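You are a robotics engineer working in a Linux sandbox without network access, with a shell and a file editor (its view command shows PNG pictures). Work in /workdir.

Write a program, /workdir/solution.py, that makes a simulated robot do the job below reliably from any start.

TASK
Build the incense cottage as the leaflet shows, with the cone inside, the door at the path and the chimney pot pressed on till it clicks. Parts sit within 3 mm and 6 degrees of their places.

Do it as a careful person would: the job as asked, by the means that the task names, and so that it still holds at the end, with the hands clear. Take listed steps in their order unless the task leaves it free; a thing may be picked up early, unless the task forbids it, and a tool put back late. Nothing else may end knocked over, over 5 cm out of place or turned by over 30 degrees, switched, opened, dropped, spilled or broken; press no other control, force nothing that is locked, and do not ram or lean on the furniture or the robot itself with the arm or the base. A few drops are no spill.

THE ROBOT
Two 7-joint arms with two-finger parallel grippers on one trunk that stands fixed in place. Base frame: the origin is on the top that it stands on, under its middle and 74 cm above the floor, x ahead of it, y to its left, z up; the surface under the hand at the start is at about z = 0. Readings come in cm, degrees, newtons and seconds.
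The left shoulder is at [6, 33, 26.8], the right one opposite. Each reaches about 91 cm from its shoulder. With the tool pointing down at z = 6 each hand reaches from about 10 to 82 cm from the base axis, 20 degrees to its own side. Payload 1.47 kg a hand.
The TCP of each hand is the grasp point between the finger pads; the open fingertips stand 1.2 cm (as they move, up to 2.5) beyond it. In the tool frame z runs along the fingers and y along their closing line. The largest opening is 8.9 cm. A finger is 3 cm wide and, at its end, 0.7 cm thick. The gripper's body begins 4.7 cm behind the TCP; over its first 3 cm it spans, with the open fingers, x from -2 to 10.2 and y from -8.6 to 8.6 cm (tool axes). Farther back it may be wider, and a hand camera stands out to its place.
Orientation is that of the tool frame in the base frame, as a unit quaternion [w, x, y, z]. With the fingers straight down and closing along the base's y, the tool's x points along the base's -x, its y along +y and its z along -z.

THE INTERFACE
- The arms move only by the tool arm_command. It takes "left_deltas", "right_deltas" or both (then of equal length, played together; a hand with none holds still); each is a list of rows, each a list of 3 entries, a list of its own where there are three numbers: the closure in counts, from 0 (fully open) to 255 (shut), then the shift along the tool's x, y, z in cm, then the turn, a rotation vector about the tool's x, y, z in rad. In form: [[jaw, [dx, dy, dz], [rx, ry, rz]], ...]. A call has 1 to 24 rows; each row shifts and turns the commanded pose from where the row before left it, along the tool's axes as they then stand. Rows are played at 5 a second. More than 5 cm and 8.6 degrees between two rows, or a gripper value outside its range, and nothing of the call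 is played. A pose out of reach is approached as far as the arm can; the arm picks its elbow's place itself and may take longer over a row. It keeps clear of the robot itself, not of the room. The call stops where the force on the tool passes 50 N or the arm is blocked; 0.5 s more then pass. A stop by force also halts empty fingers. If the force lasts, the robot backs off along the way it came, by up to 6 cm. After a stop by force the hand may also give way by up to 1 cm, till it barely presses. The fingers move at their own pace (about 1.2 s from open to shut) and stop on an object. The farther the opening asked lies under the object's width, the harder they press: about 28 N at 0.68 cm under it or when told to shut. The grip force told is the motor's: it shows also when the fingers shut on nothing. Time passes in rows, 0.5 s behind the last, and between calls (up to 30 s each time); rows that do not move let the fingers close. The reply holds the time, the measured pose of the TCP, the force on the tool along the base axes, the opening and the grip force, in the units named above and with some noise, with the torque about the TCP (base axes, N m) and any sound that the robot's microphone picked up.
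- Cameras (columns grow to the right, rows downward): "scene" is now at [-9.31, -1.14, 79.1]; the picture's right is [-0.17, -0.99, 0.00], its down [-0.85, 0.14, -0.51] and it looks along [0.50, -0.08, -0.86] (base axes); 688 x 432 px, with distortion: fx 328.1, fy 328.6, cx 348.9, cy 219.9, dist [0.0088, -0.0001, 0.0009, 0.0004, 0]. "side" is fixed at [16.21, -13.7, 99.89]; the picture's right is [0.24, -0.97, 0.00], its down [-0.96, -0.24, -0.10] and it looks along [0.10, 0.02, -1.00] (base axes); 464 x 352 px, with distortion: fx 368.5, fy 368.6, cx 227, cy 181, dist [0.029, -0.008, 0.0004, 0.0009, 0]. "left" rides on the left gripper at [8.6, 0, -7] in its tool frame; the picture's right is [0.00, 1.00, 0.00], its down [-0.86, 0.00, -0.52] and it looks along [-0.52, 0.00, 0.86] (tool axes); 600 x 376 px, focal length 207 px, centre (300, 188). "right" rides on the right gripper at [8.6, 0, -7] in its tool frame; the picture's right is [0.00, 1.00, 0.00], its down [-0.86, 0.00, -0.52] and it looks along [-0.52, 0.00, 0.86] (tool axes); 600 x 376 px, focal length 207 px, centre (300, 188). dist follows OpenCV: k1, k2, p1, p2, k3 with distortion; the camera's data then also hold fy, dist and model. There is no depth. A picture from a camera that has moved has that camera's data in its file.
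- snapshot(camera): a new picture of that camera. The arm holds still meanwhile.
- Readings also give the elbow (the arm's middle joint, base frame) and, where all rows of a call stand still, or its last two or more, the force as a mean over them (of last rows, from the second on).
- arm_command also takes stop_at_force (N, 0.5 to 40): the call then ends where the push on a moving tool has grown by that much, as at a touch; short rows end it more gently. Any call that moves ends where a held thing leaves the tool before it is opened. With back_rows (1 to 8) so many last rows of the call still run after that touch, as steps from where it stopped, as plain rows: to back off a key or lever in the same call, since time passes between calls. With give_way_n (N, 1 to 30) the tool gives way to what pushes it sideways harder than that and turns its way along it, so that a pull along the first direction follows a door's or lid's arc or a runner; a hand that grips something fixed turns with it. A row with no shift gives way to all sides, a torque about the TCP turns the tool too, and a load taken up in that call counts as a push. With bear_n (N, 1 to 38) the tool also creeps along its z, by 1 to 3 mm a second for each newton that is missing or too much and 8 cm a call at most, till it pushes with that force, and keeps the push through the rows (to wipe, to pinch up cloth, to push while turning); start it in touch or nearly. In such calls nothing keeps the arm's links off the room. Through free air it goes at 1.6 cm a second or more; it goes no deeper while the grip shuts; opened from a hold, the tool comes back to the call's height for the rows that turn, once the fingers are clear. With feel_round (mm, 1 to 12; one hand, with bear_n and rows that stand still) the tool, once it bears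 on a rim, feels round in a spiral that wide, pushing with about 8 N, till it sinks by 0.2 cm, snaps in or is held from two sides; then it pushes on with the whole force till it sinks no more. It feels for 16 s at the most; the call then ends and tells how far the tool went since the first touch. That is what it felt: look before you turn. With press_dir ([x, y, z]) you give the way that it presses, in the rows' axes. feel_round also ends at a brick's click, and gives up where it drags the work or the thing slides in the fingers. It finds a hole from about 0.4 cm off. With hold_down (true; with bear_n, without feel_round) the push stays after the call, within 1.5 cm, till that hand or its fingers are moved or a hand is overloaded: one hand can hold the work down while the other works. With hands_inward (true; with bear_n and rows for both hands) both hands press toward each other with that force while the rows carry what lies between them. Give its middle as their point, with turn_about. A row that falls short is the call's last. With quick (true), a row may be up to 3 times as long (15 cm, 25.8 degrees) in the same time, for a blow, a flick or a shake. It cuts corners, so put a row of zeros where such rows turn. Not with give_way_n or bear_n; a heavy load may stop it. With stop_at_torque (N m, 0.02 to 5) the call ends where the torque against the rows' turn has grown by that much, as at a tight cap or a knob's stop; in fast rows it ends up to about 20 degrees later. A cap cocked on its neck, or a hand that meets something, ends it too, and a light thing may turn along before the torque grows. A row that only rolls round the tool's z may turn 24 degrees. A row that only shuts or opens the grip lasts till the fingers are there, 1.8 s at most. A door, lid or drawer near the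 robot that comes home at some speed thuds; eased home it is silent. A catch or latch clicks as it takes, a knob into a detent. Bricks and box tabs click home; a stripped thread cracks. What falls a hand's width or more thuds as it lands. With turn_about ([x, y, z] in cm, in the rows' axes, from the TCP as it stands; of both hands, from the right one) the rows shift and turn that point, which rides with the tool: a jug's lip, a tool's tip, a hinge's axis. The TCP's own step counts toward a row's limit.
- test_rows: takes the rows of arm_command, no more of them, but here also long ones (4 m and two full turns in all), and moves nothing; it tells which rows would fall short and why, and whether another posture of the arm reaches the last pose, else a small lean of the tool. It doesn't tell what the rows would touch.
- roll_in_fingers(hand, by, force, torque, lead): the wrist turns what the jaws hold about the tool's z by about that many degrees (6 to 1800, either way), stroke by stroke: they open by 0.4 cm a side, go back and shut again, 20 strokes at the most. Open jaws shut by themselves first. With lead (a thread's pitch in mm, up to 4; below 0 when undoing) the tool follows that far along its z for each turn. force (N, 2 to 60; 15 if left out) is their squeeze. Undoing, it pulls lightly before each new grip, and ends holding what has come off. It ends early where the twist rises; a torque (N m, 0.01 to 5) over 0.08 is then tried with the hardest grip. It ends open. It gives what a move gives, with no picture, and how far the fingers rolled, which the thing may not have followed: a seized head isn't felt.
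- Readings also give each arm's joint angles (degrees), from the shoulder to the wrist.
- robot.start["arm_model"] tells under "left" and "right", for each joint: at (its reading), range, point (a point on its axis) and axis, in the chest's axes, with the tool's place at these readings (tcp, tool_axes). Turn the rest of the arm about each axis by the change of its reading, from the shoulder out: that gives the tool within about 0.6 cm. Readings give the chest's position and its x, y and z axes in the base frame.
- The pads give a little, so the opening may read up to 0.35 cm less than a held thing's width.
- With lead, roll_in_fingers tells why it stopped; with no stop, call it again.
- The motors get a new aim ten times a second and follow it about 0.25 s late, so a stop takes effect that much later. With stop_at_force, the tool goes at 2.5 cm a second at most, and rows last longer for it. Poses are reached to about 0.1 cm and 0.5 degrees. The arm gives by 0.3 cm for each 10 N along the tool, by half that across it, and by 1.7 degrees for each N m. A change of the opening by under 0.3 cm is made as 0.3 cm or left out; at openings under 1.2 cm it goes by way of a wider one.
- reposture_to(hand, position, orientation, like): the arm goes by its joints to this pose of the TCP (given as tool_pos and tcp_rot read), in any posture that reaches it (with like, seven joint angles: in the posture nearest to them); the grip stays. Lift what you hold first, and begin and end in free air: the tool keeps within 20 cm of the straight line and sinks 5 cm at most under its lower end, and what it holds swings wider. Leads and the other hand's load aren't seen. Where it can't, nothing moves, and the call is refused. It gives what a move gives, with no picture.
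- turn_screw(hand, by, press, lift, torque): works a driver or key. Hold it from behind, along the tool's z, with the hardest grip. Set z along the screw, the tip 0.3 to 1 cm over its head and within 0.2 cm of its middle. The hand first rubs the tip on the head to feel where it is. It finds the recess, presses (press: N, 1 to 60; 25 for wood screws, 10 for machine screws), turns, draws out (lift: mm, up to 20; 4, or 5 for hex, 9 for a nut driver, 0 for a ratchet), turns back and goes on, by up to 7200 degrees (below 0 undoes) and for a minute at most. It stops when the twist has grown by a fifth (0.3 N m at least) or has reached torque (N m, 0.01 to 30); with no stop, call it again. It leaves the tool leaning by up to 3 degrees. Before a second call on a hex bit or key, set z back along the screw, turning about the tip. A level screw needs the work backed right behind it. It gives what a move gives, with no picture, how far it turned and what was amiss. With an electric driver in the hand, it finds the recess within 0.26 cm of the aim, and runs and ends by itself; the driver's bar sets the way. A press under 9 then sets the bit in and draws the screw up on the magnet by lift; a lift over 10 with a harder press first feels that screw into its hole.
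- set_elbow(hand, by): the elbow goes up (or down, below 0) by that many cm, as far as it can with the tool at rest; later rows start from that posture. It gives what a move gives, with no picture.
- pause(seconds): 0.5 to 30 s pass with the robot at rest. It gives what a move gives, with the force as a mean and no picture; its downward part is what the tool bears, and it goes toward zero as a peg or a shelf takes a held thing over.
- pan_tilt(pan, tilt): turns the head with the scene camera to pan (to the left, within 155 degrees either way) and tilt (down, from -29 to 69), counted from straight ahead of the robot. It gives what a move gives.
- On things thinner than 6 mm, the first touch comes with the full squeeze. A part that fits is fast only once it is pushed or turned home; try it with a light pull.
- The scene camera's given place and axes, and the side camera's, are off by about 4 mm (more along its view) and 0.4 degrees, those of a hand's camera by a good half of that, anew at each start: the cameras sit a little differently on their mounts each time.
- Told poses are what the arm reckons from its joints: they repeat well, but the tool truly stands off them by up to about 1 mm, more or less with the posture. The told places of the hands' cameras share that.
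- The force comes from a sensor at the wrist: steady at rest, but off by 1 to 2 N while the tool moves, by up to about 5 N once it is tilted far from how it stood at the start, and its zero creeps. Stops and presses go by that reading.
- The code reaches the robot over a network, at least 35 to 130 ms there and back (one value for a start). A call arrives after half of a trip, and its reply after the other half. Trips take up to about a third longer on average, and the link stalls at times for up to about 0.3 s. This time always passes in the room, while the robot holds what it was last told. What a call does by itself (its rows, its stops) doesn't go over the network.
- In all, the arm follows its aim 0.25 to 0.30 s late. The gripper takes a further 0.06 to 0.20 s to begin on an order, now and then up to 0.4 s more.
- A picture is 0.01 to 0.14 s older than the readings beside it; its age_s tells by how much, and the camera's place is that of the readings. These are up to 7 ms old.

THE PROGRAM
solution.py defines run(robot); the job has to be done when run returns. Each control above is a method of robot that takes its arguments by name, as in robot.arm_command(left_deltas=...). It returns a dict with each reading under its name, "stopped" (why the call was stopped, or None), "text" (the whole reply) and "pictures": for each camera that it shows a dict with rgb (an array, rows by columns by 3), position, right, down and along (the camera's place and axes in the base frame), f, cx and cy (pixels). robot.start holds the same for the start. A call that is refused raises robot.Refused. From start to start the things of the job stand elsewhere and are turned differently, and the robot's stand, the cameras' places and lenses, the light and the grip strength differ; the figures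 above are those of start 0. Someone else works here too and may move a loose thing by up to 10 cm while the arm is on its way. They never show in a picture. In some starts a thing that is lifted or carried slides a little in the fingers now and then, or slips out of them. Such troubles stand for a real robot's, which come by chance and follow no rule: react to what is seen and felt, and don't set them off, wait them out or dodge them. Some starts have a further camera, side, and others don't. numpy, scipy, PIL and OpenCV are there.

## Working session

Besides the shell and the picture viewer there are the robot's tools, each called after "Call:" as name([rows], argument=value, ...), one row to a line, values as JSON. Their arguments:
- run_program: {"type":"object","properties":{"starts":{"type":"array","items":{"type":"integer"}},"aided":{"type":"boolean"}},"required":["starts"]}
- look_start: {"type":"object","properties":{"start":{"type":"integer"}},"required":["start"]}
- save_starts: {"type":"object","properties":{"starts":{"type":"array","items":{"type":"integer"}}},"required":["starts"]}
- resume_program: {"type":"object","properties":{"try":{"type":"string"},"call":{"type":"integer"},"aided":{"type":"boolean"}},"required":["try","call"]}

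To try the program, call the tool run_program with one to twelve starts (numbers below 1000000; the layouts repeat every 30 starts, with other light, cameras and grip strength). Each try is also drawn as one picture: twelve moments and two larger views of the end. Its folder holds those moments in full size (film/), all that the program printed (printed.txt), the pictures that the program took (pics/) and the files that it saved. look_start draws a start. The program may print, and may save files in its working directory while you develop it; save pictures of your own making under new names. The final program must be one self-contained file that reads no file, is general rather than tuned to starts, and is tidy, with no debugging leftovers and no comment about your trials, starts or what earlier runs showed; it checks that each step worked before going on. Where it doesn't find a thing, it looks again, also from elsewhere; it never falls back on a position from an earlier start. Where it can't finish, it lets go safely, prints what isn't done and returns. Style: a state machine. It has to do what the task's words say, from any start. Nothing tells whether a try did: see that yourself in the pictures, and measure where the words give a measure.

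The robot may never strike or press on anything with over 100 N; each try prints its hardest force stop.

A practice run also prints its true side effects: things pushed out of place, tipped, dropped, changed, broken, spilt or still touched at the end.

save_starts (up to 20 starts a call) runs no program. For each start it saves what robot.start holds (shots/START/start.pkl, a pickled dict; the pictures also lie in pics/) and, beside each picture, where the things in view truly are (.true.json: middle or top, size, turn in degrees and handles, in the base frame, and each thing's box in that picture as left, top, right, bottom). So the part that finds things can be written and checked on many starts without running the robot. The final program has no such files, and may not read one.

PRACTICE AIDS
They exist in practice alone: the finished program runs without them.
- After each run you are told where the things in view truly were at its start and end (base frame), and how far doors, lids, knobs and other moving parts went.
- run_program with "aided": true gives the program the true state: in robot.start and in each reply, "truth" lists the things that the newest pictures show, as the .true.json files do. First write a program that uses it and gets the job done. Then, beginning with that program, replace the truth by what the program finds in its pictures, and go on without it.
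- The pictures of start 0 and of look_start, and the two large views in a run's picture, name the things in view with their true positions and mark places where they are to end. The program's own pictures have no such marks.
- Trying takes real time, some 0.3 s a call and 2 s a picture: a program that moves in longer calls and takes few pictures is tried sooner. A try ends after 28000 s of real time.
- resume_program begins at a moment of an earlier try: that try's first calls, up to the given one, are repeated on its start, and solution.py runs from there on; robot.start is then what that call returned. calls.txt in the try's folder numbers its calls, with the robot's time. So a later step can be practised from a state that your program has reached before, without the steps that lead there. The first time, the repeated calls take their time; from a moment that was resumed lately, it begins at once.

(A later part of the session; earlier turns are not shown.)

```bash
cd /workdir && wc -l src/*.py dev/footer.py && cat src/a_geom.py src/b_kit.py
```

```text
  194 src/a_geom.py
   99 src/b_kit.py
  344 src/c_vision.py
  166 src/d_motion.py
  244 src/e_bench.py
  170 src/f_plan.py
  427 src/g_task.py
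   77 dev/footer.py
 1721 total
import collections
import functools
import itertools
import re

import cv2
import numpy as np
from scipy.spatial import ConvexHull
from scipy.spatial.transform import Rotation

# ------------------------------------------------------------------ geometry
# Lengths are in cm, angles in degrees; a pose is a 4 x 4 matrix.

X, Y, Z = np.eye(3)


def pose(place=(0, 0, 0), turn=None):
    out = np.eye(4)
    out[:3, 3] = place
    if turn is not None:
        out[:3, :3] = turn
    return out


def rot(axis, degrees):
    return Rotation.from_rotvec(np.asarray(axis, float) * np.radians(degrees)).as_matrix()


def flat(x, y, z, yaw):
    return pose((x, y, z), rot(Z, yaw))


def shifted(at, by):
    return pose(at[:3, 3] + by, at[:3, :3])


def inverse(at):
    return pose(-at[:3, :3].T @ at[:3, 3], at[:3, :3].T)


def carry(at, points):
    return np.asarray(points, float) @ at[:3, :3].T + at[:3, 3]


def rotvec(turn):
    return Rotation.from_matrix(turn).as_rotvec()


def twist(six):
    """The pose of a shift (cm) and a rotation vector (rad)."""
    return pose(six[:3], Rotation.from_rotvec(six[3:]).as_matrix())


def yaw_of(at):
    return np.degrees(np.arctan2(at[1, 0], at[0, 0]))


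def wrap(angle, period=360.0):
    return (angle + period / 2) % period - period / 2


def norm(v, axis=-1):
    return np.linalg.norm(v, axis=axis)


def unit(v):
    v = np.asarray(v, float)
    return v / np.maximum(norm(v), 1e-9)[..., None]


def between(a, b):
    """The angle between two directions."""
    return np.degrees(np.arccos(np.clip(unit(a) @ unit(b), -1, 1)))


def turn_onto(a, b):
    """The least turn that takes one direction to another."""
    return rot(unit(np.cross(a, b)), between(a, b))


def first(entry):
    return entry[0]


def apart(a, b):
    """Distance and angle between two poses."""
    return norm(a[:3, 3] - b[:3, 3]), np.degrees(norm(rotvec(a[:3, :3].T @ b[:3, :3])))


class Solid:
    """A convex body: its corners, its bounding planes and its edges."""

    def __init__(self, corners):
        self.corners = np.array(corners, float)
        hull = ConvexHull(self.corners)
        self.planes = np.unique(hull.equations.round(5) + 0.0, axis=0)
        self.facets = self.corners[hull.simplices]
        self.edges = []
        for i, (facet, others) in enumerate(zip(hull.simplices, hull.neighbors)):
            for k, j in enumerate(others):
                n1, n2 = hull.equations[[i, j], :3]
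                if i < j and n1 @ n2 < 0.9999:
                    self.edges.append((*self.corners[np.delete(facet, k)], n1, n2))

    def depth(self, points):
        """Signed distance of the points from the surface (never too large), negative inside."""
        return (points @ self.planes[:, :3].T + self.planes[:, 3]).max(axis=-1)

    def scatter(self, step):
        """Points strewn over the surface, about a step apart."""
        a, b, c = self.facets.transpose(1, 0, 2)
        area = norm(np.cross(b - a, c - a)) / 2
        random = np.random.default_rng(0)
        picks = random.choice(len(area), int(area.sum() / step ** 2) + 1, p=area / area.sum())
        return (self.facets[picks] * random.dirichlet((1, 1, 1), len(picks))[..., None]).sum(axis=1)

    def hides(self, eye, points, slack=0.03):
        """Whether the solid stands between the eye and each point."""
        start = self.planes[:, :3] @ eye + self.planes[:, 3] + slack
        rate = (points - eye) @ self.planes[:, :3].T
        cut = -start / np.where(np.abs(rate) < 1e-9, 1e-9, rate)
        enter = np.where(rate < -1e-9, cut, 0).max(axis=1)
        leave = np.where(rate >= -1e-9, cut, 1).min(axis=1)
        return np.maximum(enter, 0) < np.minimum(leave, 1)


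def box(x0, x1, y0, y1, z0, z1):
    return Solid(list(itertools.product((x0, x1), (y0, y1), (z0, z1))))


def plate(outline, thickness):
    """A convex outline in x and z, thick along y."""
    return Solid([(x, y, z) for x, z in outline for y in (-thickness / 2, thickness / 2)])


def circle(radius, z, x=0.0, y=0.0, sides=24):
    angles = np.arange(sides) * 2 * np.pi / sides
    return [(x + radius * np.cos(a), y + radius * np.sin(a), z) for a in angles]


def turned(*profile):
    """A round body from (radius, z) pairs."""
    return Solid([p for radius, z in profile for p in circle(radius, z)])


def oblong(x, y, length, width, z):
    return [(x + a * length / 2, y + b * width / 2, z) for a, b in ((-1, -1), (1, -1), (1, 1), (-1, 1))]


def thin_out(points, count):
    return points[np.linspace(0, len(points) - 1, min(count, len(points))).astype(int)]


class Shape:
    """A thing's model: convex solids, and marks (outlines drawn on a face, with that face's normal).

    It is kept as points along its edges, for fitting, and points on its faces, for finding.
    """

    def __init__(self, colour, solids, marks=(), step=0.25):
        self.colour, self.solids = colour, solids
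        self.corners = np.vstack([s.corners for s in solids])
        self.middle = (self.corners.min(axis=0) + self.corners.max(axis=0)) / 2
        self.radius = norm(self.corners - self.middle).max()
        lines = [edge for solid in solids for edge in solid.edges]
        for outline, normal in marks:
            ring = np.array(outline, float)
            lines += [(a, b, normal, normal) for a, b in zip(ring, np.roll(ring, -1, axis=0))]
        rows = []
        for a, b, n1, n2 in lines:
            count = max(1, round(norm(b - a) / step))
            rows += [(a + (b - a) * (k + 0.5) / count, unit(b - a), n1, n2) for k in range(count)]
        point, along, n1, n2 = np.array(rows).transpose(1, 0, 2)
        side = unit(n1 - n2) * 0.02
        bare = (self.depth(point + 0.01 * n1 - side) > 0) & (self.depth(point + 0.01 * n2 + side) > 0)
        bare &= (self.depth(point + 0.01 * n1 + side) > 0) & (self.depth(point + 0.01 * n2 - side) > 0)
        self.point, self.along, self.n1, self.n2 = point[bare], along[bare], n1[bare], n2[bare]
        bend = (self.n1 * self.n2).sum(axis=1)
        self.is_mark = bend > 0.99995
        self.is_sharp = (bend < 0.85) | self.is_mark
        self.skin = np.vstack([self.point[~self.is_mark]] + [s.scatter(2 * step) for s in solids])
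        self.skin = self.skin[self.depth(self.skin) > -0.01]

    def depth(self, points):
        return np.min([s.depth(points) for s in self.solids], axis=0)

    def hides(self, at, eye, points):
        """Whether the shape stands between the eye and each point."""
        back = inverse(at)
        eye, points = carry(back, eye), carry(back, points)
        near = norm(np.cross(unit(points - eye), self.middle - eye)) < self.radius
        if near.any():
            near[near] = np.any([s.hides(eye, points[near]) for s in self.solids], axis=0)
        return near


# ------------------------------------------------------------------- the kit
# Walls and firs lie in their x-z plane, with z = 0 at the shoulder above the tab.

THICK, TAB, WALL_HEIGHT = 0.9, 0.85, 6.6
BASE_TOP, RACK_TOP = 2.4, 2.0
HOUSE = (-3.2, 1.4)


def tab(width):
    return box(-width / 2, width / 2, -THICK / 2, THICK / 2, -TAB, 0)


def wall(width, tab_width, openings):
    marks = [([(x0, side * THICK / 2, z0), (x1, side * THICK / 2, z0), (x1, side * THICK / 2, z1),
               (x0, side * THICK / 2, z1)], side * Y) for x0, x1, z0, z1 in openings for side in (-1, 1)]
    return Shape("pale", [box(-width / 2, width / 2, -THICK / 2, THICK / 2, 0, WALL_HEIGHT), tab(tab_width)], marks)


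def panes(middle):
    return [(middle + a, middle + b, z0, z1)
            for a, b in ((-1.15, -0.2), (0.2, 1.15)) for z0, z1 in ((2.5, 3.6), (4.0, 5.1))]


def fir(half, height, tab_width):
    tiers = [plate([(s * w * half, z * height) for w, z in ((low, z0), (high, z1)) for s in (-1, 1)], THICK)
             for low, high, z0, z1 in ((1.0, 0.5, 0, 0.32), (0.76, 0.32, 0.32, 0.645), (0.54, 0.095, 0.645, 1))]
    return Shape("green", tiers + [tab(tab_width)], step=0.2)


def base_shape():
    outline = [(a * x, b * y) for a in (-1, 1) for b in (-1, 1) for x, y in ((9.7, 7.5), (10.5, 6.7))]
    x, y = HOUSE
    slots = [(x, y + 3.55, 5.7, 1), (x, y - 3.55, 5.7, 1), (x + 4.75, y, 1, 4.1), (x - 4.75, y, 1, 4.1),
             (6.8, 4.0, 2.3, 1), (7.6, -2.5, 1.5, 1)]
    stones = [(-3.2, -3.7, 2, 0.9), (-2.9, -5.0, 2, 0.9), (-3.3, -6.3, 2, 0.9)]
    marks = [oblong(*slot, BASE_TOP) for slot in slots + stones] + [circle(1.46, BASE_TOP, x, y)]
    return Shape("pale", [Solid([(a, b, z) for a, b in outline for z in (0, BASE_TOP)])],
                 [(mark, Z) for mark in marks], step=0.35)


def rack_shape(slots):
    return Shape(None, [box(-5, 5, -8, 8, 0, RACK_TOP)],
                 [(oblong(0, y, length, 1, RACK_TOP), Z) for y, length in slots], step=0.4)


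def roof_shape():
    gable = [(x, s * y, z) for x in (-5.7, 5.7) for s in (-1, 1) for y, z in ((4.62, 0.68), (4.62, 1.05), (0, 3.95))]
    return Shape("red", [Solid(gable), box(-4.2, 4.2, -3.0, 3.0, 0, 0.7), box(-1.3, 1.3, -1.3, 1.3, 2.9, 6.37),
                         turned((0.79, 6.37), (0.79, 7.05), (0.52, 7.25))])


BASE = base_shape()
CUP = Shape("gold", [turned((1.25, 0), (1.37, 0.12), (1.37, 2.2))], [(circle(0.96, 2.21), Z)])
CONE = Shape("purple", [turned((0.66, 0), (0.78, 0.12), (0.78, 0.67), (0.3, 3.4))], step=0.15)
POT = Shape("orange", [turned((1.07, 0), (1.07, 2.0)), turned((1.05, 1.85), (1.2, 2.35), (1.2, 2.48))],
            [(circle(0.8, 2.5), Z)])
ROOF = roof_shape()
WINDOWS, DOOR = panes(-2.05) + panes(2.05), [(-1.2, 1.2, 0.3, 4.85), (-3.35, -2.05, 3.1, 4.8), (2.05, 3.35, 3.1, 4.8)]
WINDOW_WALL, DOOR_WALL, END_WALL = wall(8.4, 5.6, WINDOWS), wall(8.4, 5.6, DOOR), wall(8.0, 4.0, panes(0))
OPENINGS = {WINDOW_WALL: WINDOWS, DOOR_WALL: DOOR, END_WALL: panes(0)}
TALL_FIR = fir(2.3, 8.8, 2.2)
SHORT_FIR = fir(1.8, 5.8, 1.4)
TABS = {WINDOW_WALL: 5.6, DOOR_WALL: 5.6, END_WALL: 4.0, TALL_FIR: 2.2, SHORT_FIR: 1.4}
RACK_SLOTS = ((-5.2, 5.7), (0, 5.7), (5.2, 2.3)), ((-5.2, 4.1), (0, 4.1), (5.2, 1.5))
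RACKS = {rack_shape(slots): slots for slots in RACK_SLOTS}

# ----------------------------------------------------------------- the hands

FULL_OPENING = 8.9


def tip_reach(opening):
    """How far beyond the TCP the fingertips stand: the fingers swing on links of 5.5 cm."""
    return np.sqrt(5.5 ** 2 - (opening / 2 - 0.9) ** 2) - 3.0


@functools.lru_cache(maxsize=None)
def hand_shape(millimetres, camera):
    """Fingers, links and housing in the tool frame, with or without the camera on its bracket."""
    tip, half = tip_reach(millimetres / 10), millimetres / 20
    solids = [Solid([(a * x, b * y, z) for a in (-1, 1) for b in (-1, 1)
                     for x, y, z in ((2.7, 5.2, -6.3), (3.9, 5.6, -13.0), (4.3, 4.3, -29.0))])]
    for side in (-1, 1):
        for width, outline in (
                (1.55, [(half, tip), (half + 0.7, tip), (half + 0.7, tip - 4.3), (half, tip - 4.3)]),
                (0.9, [(half, tip - 0.9), (half + 1.25, tip - 0.9), (half + 1.25, tip - 4.3), (half, tip - 4.3)]),
                (1.5, [(half + 0.2, tip - 4.1), (half + 1.6, tip - 3.9), (half + 3.6, tip - 5.7),
                       (half + 3.9, tip - 6.6), (5.2, -9.6), (1.2, -7.4)])):
            solids.append(Solid([(x, side * y, z) for x in (-width, width) for y, z in outline]))
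    if camera:
        solids += [box(7.0, 10.8, -2.2, 2.2, -10.0, -6.0), box(3.0, 9.0, -1.0, 1.0, -14.0, -8.0),
                   box(-6.5, -3.5, -1.5, 1.5, -14.0, -9.0)]
    return Shape(None, solids, step=0.5)


def hand(opening, camera=True):
    return hand_shape(int(round(np.clip(opening, 0, FULL_OPENING) * 10)), camera)
```

```bash
cd /workdir && cat src/c_vision.py
```

```text
# -------------------------------------------------------------------- seeing

# Each colour is a choice of ranges: hue, saturation, and brightness relative to the base's grey.
COLOURS = {
    "pale": [((-999, 999), (-1, 0.17), (0.42, 9))],
    None: [((-999, 999), (-9, 9), (-9, 9))],
    "gold": [((27, 58), (0.56, 2), (0.15, 9))],
    "purple": [((250, 315), (0.2, 0.8), (0.15, 9))],
    "green": [((85, 146), (0.15, 0.6), (0.15, 9))],
    "red": [((2, 17), (0.36, 0.8), (0.22, 9))],
    "orange": [((-5, 26), (0.63, 2), (-1, 9)), ((12, 28), (0.44, 2), (1.0, 9))],
}


class Camera:
    """What has been learnt of a hand camera: how it sits on its mount, and how it sees the base's grey."""

    def __init__(self):
        self.correction = np.zeros(6)
        self.grey = np.array([152.0, 150.0, 143.0])
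        self.calibrated = False


class Picture:
    """A hand camera's picture, with the pose and opening of the hand that took it."""

    def __init__(self, data, camera, tool, opening):
        self.camera, self.tool, self.opening = camera, tool, opening
        self.rgb = cv2.GaussianBlur(np.asarray(data["rgb"], np.float32), (0, 0), 0.6)
        u, _, vt = np.linalg.svd(np.column_stack([data["right"], data["down"], data["along"]]))
        self.told = pose(data["position"], u @ vt)
        self.focal = np.array([data["f"], data.get("fy", data["f"])])
        self.centre = np.array([data["cx"], data["cy"]]) - 0.5
        self.size = np.array(self.rgb.shape[1::-1])
        self.refresh()

    def refresh(self):
        """Take over the camera's present calibration."""
        self.eye = self.told @ twist(self.camera.correction)
        self.maps = {}
        self.covered = np.zeros(self.rgb.shape[:2], np.uint8)
        self.cover(hand(self.opening, False), self.tool, 3 if self.camera.calibrated else 15)

    def cover(self, shape, at, margin):
        """Leave out the pixels of a thing that rides with the camera."""
        self.covered |= cv2.dilate(self.silhouette(shape, at), np.ones((margin, margin)))

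    def pixels(self, in_camera):
        return in_camera[..., :2] / np.maximum(in_camera[..., 2:], 0.2) * self.focal + self.centre

    def project(self, points):
        return self.pixels(carry(inverse(self.eye), points))

    def silhouette(self, shape, at):
        mask = np.zeros(self.rgb.shape[:2], np.uint8)
        for solid in shape.solids:
            corners = carry(inverse(self.eye) @ at, solid.corners)
            ahead, behind = corners[corners[:, 2] > 1], corners[corners[:, 2] <= 1]
            cuts = [a + (b - a) * (a[2] - 1) / (a[2] - b[2]) for a in ahead for b in behind]
            if len(ahead):
                outline = np.int32(np.round(8 * self.pixels(np.array([*ahead, *cuts]))))
                cv2.fillConvexPoly(mask, cv2.convexHull(outline), 1, shift=3)
        return mask

    def at(self, image, pixels):
        index = np.clip(np.rint(pixels), 0, self.size - 1).astype(np.int32)
        return image[index[..., 1], index[..., 0]]

    def shows(self, pixels):
        """Whether these pixels lie in the picture and are not covered by the hand."""
        return ((pixels > 2) & (pixels < self.size - 3)).all(axis=-1) & (self.at(self.covered, pixels) == 0)

    def sees(self, points, others):
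        """Whether these points are in view, and not behind one of the other things."""
        seen = self.shows(self.project(points))
        for other, other_at in others:
            seen[seen] = ~other.hides(other_at, self.eye[:3, 3], points[seen])
        return seen

    def colour(self, name):
        """For each pixel, how well it has this colour: 0 to 1."""
        if name not in self.maps:
            hsv = cv2.cvtColor(np.float32(self.rgb / self.camera.grey / 2), cv2.COLOR_RGB2HSV)
            values = (hsv[..., 0] + 30) % 360 - 30, hsv[..., 1], 2 * hsv[..., 2]
            self.maps[name] = np.max([
                np.min([np.clip(0.5 + np.minimum(v - low, high - v) / soft, 0, 1)
                        for v, (low, high), soft in zip(values, ranges, (4, 0.1, 0.15))], axis=0)
                for ranges in COLOURS[name]], axis=0).astype(np.float32)
        return self.maps[name]

    def outline(self, shape, at, others=()):
        """The shape's edge points that can be seen: their indices, pixels, and normals in the picture.

        A normal points out of the shape where the edge is part of its silhouette, which is also told.
        """
        eye, turn = self.eye[:3, 3], at[:3, :3]
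        points = carry(at, shape.point)
        view = (eye - points) @ turn
        front1, front2 = (shape.n1 * view).sum(axis=1) > 0, (shape.n2 * view).sum(axis=1) > 0
        rim = front1 != front2
        steep = (shape.n1 * unit(view)).sum(axis=1) > 0.25
        wanted = rim | (front1 & shape.is_sharp & (steep | ~shape.is_mark))
        index = np.flatnonzero(wanted & (points[:, 2] > -0.3))
        index = index[self.sees(points[index], [(shape, at), *others])]
        pixels = self.project(points[index])
        normals = unit(self.project(points[index] + 0.01 * shape.along[index] @ turn.T) - pixels)[:, ::-1] * (1, -1)
        outward = self.project(points[index] + 0.01 * (shape.n1 + shape.n2)[index] @ turn.T) - pixels
        normals *= np.where((normals * outward).sum(axis=1) < 0, -1, 1)[:, None]
        return index, pixels, normals, rim[index]

    def edges(self, pixels, normals, rim, colour, reach):
        """Seek an edge along each normal; gives its offset in pixels and its strength."""
        if not len(pixels):
            return np.zeros(0), np.zeros(0)
        steps = np.arange(-reach - 1, reach + 1.01, 0.5)
        line = pixels[:, None] + steps[:, None] * normals[:, None]
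        aside = (normals[:, ::-1] * (1, -1))[:, None]

        def across(image):
            return sum(cv2.remap(image, np.float32(line + k * aside), None, cv2.INTER_CUBIC,
                                 borderMode=cv2.BORDER_REPLICATE) for k in (-1, 0, 1)) / 3

        rgb, own = across(self.rgb), across(self.colour(colour))
        rise = norm(rgb[:, 2:] - rgb[:, :-2])
        rise = np.hypot(rise, 25 * rim[:, None] * np.maximum(own[:, :-2] - own[:, 2:], 0))
        before, here, after = rise[:, :-2], rise[:, 1:-1], rise[:, 2:]
        peaks = np.where((here > before) & (here >= after) & self.shows(line[:, 2:-2]), here, 0)
        best = (np.sqrt(peaks) * np.exp(-0.5 * (steps[2:-2] / reach) ** 2)).argmax(axis=1)
        a, b, c, strength = (v[np.arange(len(best)), best] for v in (before, here, after, peaks))
        return steps[2:-2][best] + np.clip(0.25 * (a - c) / np.minimum(a - 2 * b + c, -1e-6), -0.3, 0.3), strength


EDGE_STRENGTH = 5.0


def votes(normals):
    """Weights for edge points, 1 on average, such that the edges of each direction count alike."""
    weights = 1 / (3 + ((normals @ normals.T) ** 8).sum(axis=1))
    return weights * len(weights) / max(weights.sum(), 1e-9)


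def adjust(scene, sigma, reaches):
    """Find the numbers for which models' edges lie best on the pictures' edges.

    scene(numbers) lists (picture, its eye, shape, its pose, the things that may hide it).
    The numbers are expected near zero, within sigma. Gives them and their covariance.
    """
    sigma = np.asarray(sigma, float)
    numbers, prior = np.zeros(len(sigma)), np.diag(sigma ** -2)
    weight_sum = prior
    for reach in reaches:
        matches = []
        for picture, eye, shape, at, others in scene(numbers):
            picture.eye = eye
            index, pixels, normals, rim = picture.outline(shape, at, others)
            offset, strength = picture.edges(pixels, normals, rim, shape.colour, reach)
            good = strength > EDGE_STRENGTH
            matches.append((shape.point[index[good]], (pixels + offset[:, None] * normals)[good], normals[good],
                            (votes(normals) * np.minimum(strength / 15, 1))[good]))

        def misses(trial):
            return np.concatenate([((picture.pixels(carry(inverse(eye) @ at, points)) - found) * normals).sum(axis=1)
                                   for (picture, eye, _, at, _), (points, found, normals, _)
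                                   in zip(scene(trial), matches)])

        miss, trust = misses(numbers), np.concatenate([m[3] for m in matches])
        slope = np.column_stack([(misses(numbers + step) - miss) / 1e-4 for step in 1e-4 * np.eye(len(sigma))])
        step = np.zeros(len(sigma))
        for scale in reach * np.array([2, 1, 0.7, 0.5, 0.4, 0.4]):
            weighted = slope.T * trust / (1 + ((miss + slope @ step) / scale) ** 2) ** 2
            weight_sum = weighted @ slope + prior
            step = -np.linalg.solve(weight_sum, weighted @ miss + prior @ numbers)
        numbers = numbers + step
    return numbers, np.linalg.inv(weight_sum)


def nudged(at, frame, numbers):
    """A pose shifted along and turned about the axes of a frame."""
    return frame @ twist(numbers) @ inverse(frame) @ at


# How far a pose may be off: shifts in cm, then turns in rad.
STANDING = (1.0, 1.0, 0.004, 1e-4, 1e-4, 0.2)
UPRIGHT = (1.0, 1.0, 0.1, 1e-4, 1e-4, 0.2)
ANYHOW = (1.0, 1.0, 1.0, 0.3, 0.3, 0.3)
IN_SEAT = (0.04, 0.04, 0.04, 0.005, 0.005, 0.01)


def fit(pictures, shape, at, others=(), sigma=STANDING, frame=None):
    """The pose near the given one that fits the pictures best. sigma is told in a frame, or at the shape's middle."""
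    frame = pose(carry(at, shape.middle)) if frame is None else frame

    def scene(numbers):
        moved = nudged(at, frame, numbers)
        return [(picture, picture.eye, shape, moved, others) for picture in pictures]

    return nudged(at, frame, adjust(scene, sigma, (7, 4.5, 2.5, 1.5, 1.5))[0])


def evidence(pictures, shape, at, others=()):
    """How well the pictures bear out a pose, 0 to 1: edges where it has them, and its colour (or glare) within.

    Gives None where they show too little of that place to tell.
    """
    on_edge, weights, coloured, in_view = [], [], [], 0
    points = carry(at, shape.middle + 0.9 * (thin_out(shape.skin, 200) - shape.middle))
    for picture in pictures:
        index, pixels, normals, rim = picture.outline(shape, at, others)
        offset, strength = picture.edges(pixels, normals, rim, shape.colour, 2.0)
        on_edge.append((np.abs(offset) < 1.0) & (strength > EDGE_STRENGTH))
        weights.append(votes(normals) * np.where(rim | shape.is_mark[index] | on_edge[-1], 1, 0.3))
        seen = picture.sees(points, others)
        pixels = picture.project(points[seen])
        glare = picture.at(picture.rgb, pixels).max(axis=1, initial=0) > 240
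        coloured.append(np.maximum(picture.at(picture.colour(shape.colour), pixels), glare))
        in_view = max(in_view, seen.mean())
    on_edge, coloured = np.concatenate(on_edge), np.concatenate(coloured)
    if len(on_edge) < (15 if in_view > 0.25 else 60) or not len(coloured):
        return None
    return float(np.average(on_edge, weights=np.concatenate(weights)) * min(1.0, coloured.mean() / 0.7))


def calibrate(camera, pictures, base, others):
    """Find how the camera sits on its mount from pictures of the base; gives the base's pose."""
    def placed(numbers):
        return nudged(base, pose(base[:3, 3]), [*numbers[6:8], -base[2, 3], 0, 0, numbers[8]])

    def scene(numbers):
        correction = twist(camera.correction + numbers[:6])
        return [(picture, picture.told @ correction, BASE, placed(numbers), others) for picture in pictures]

    numbers, _ = adjust(scene, [0.3] * 3 + [0.005] * 3 + [1, 1, 0.1], (9, 6, 4, 2.5, 1.5, 1.5))
    base = placed(numbers)
    camera.correction = camera.correction + numbers[:6]
    camera.calibrated = True
    plain = carry(base, [(x, y, BASE_TOP) for x in np.arange(3, 9.5, 0.5) for y in (-6, -5, -4, -1, 0, 1, 2, 6)])
    greys = []
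    for picture in pictures:
        picture.refresh()
        pixels = picture.project(plain)
        greys.append(picture.at(picture.rgb, pixels[picture.shows(pixels)]))
    if sum(map(len, greys)):
        camera.grey = np.median(np.vstack(greys), axis=0)
    return base


def face_match(pictures, at, others):
    """For each kind of wall, how well its openings match where the face of a wall at this pose is not plain."""
    x, z = (v.ravel() for v in np.meshgrid(np.arange(-3.6, 3.7, 0.15), np.arange(1.5, 6.1, 0.15)))
    holes = np.array([np.any([(x > x0) & (x < x1) & (z > z0) & (z < z1) for x0, x1, z0, z1 in openings], axis=0)
                      for openings in OPENINGS.values()])
    basis = np.column_stack([x ** 0, x, z, x * x, x * z, z * z])
    total, area_sum = np.zeros(len(holes)), 300.0
    for picture in pictures:
        side = np.sign(carry(inverse(at), picture.eye[:3, 3])[1])
        points = carry(at, np.column_stack([x, np.full_like(x, side * THICK / 2), z]))
        seen = picture.sees(points, others)
        if seen.mean() > 0.7:
            pixels = picture.project(points)
            rgb, plain = picture.at(picture.rgb, pixels), seen & ~holes.any(axis=0)
            stray = np.sqrt(norm(rgb - basis @ np.linalg.lstsq(basis[plain], rgb[plain], rcond=None)[0]))
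            area = cv2.contourArea(cv2.convexHull(np.float32(pixels[seen])))
            total += area * np.nan_to_num(np.corrcoef(stray[seen], holes[:, seen])[0, 1:])
            area_sum += area
    return dict(zip(OPENINGS, total / area_sum))


class Search:
    """Seeks a shape by its colour. Pixels that show one of the things in alike tell nothing."""

    def __init__(self, pictures, shape, alike):
        self.pictures, self.shape = pictures, shape
        self.gap = float(np.clip(shape.radius * 0.07, 0.25, 0.7))
        self.inner = shape.middle + 0.85 * (thin_out(shape.skin, 40) - shape.middle)
        self.border = thin_out(np.flatnonzero(~shape.is_mark), 120)
        self.telling = [1 - np.max([picture.covered] + [picture.silhouette(*other) for other in alike], axis=0)
                        for picture in pictures]
        for mask in self.telling:
            mask[[0, -1]] = mask[:, [0, -1]] = 0
        self.maps = [picture.colour(shape.colour) * mask for picture, mask in zip(pictures, self.telling)]

    def mean(self, images, points_and_weights):
        """The images' mean over sets of points (for each picture its own), and how many points tell."""
        total, count = 0, 0
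        for picture, image, mask, (points, weights) in zip(self.pictures, images, self.telling, points_and_weights):
            pixels = picture.project(points)
            seen = picture.at(mask, pixels) * weights
            total, count = total + (picture.at(image, pixels) * seen).sum(axis=-1), count + seen.sum(axis=-1)
        return total / np.maximum(count, 1), count

    def score(self, poses, gap):
        """Poses score by the shape's colour on its faces and just within its outline, and the want of it outside."""
        shape, scores = self.shape, np.zeros(len(poses))
        points = self.inner @ poses[:, :3, :3].transpose(0, 2, 1) + poses[:, None, :3, 3]
        inside, count = self.mean(self.maps, itertools.repeat((points, 1.0)))
        keep = (inside > 0.45) & (count > 0.7 * len(self.inner))
        points, n1, n2, along = (v[self.border] @ poses[keep, :3, :3].transpose(0, 2, 1)
                                 for v in (shape.point, shape.n1, shape.n2, shape.along))
        points += poses[keep, None, :3, 3]
        within, beyond = [], []
        for picture in self.pictures:
            view = picture.eye[:3, 3] - points
            out = unit(np.cross(along, view))
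            out *= gap * np.sign((out * (n1 + n2)).sum(axis=-1, keepdims=True))
            rim = 1.0 * (((n1 * view).sum(axis=-1) > 0) != ((n2 * view).sum(axis=-1) > 0))
            within.append((points - 0.6 * out, rim))
            beyond.append((points + out, rim))
        scores[keep] = (inside[keep] + self.mean(self.maps, within)[0]) / 2 - 0.8 * self.mean(self.maps, beyond)[0]
        return scores * count / (count + 0.3 * len(self.inner))

    def climb(self, at, sigma):
        """Better a pose by random trials, in ever smaller steps."""
        random = np.random.default_rng(0)
        for share in (0.6, 0.5, 0.4, 0.3, 0.2, 0.15):
            steps = random.normal(size=(int(25 * sum(s > 0.15 for s in sigma)), 6)) * sigma * share
            steps[0] = 0
            trials = np.array([nudged(at, pose(carry(at, self.shape.middle)), step) for step in steps])
            scores = self.score(trials, self.gap * (0.3 + 1.5 * share))
            at = trials[scores.argmax()]
        return scores.max(), at

    def poses(self, rests, area, sigma, count):
        """Likely poses, the best first: within sigma of one of the rests (poses at x = y = 0), within an area."""
        (x0, x1), (y0, y1) = area
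        step, middle = 1.6 * self.gap, self.shape.middle
        grid = np.array([(x, y, 0) for x in np.arange(x0, x1, step) for y in np.arange(y0, y1, step)])
        grown = [cv2.dilate(image, np.ones((7, 7))) for image in self.maps]
        found, likely = [], {}
        for rest in rests:
            x, y, z = carry(rest, middle)
            if round(z * 2) not in likely:
                likely[round(z * 2)] = grid[self.mean(grown, itertools.repeat((grid[:, None] + z * Z, 1.0)))[0] > 0.55]
            trials = np.repeat(rest[None], len(likely[round(z * 2)]), axis=0)
            trials[:, :3, 3] += likely[round(z * 2)] - (x, y, 0)
            scores = self.score(trials, 1.3 * self.gap)
            found += [(scores[k], trials[k]) for k in np.argsort(-scores)[:30] if scores[k] > 0.25]
        best = []
        for _, at in sorted(found, key=lambda entry: -entry[0]):
            if len(best) < count and all(norm(carry(at, middle) - carry(other, middle)) > 0.3 * self.shape.radius + 0.6
                                         or apart(at, other)[1] > 40 for other in best):
                best.append(at)
        return [at for _, at in sorted((self.climb(at, sigma) for at in best), key=lambda entry: -entry[0])]
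```

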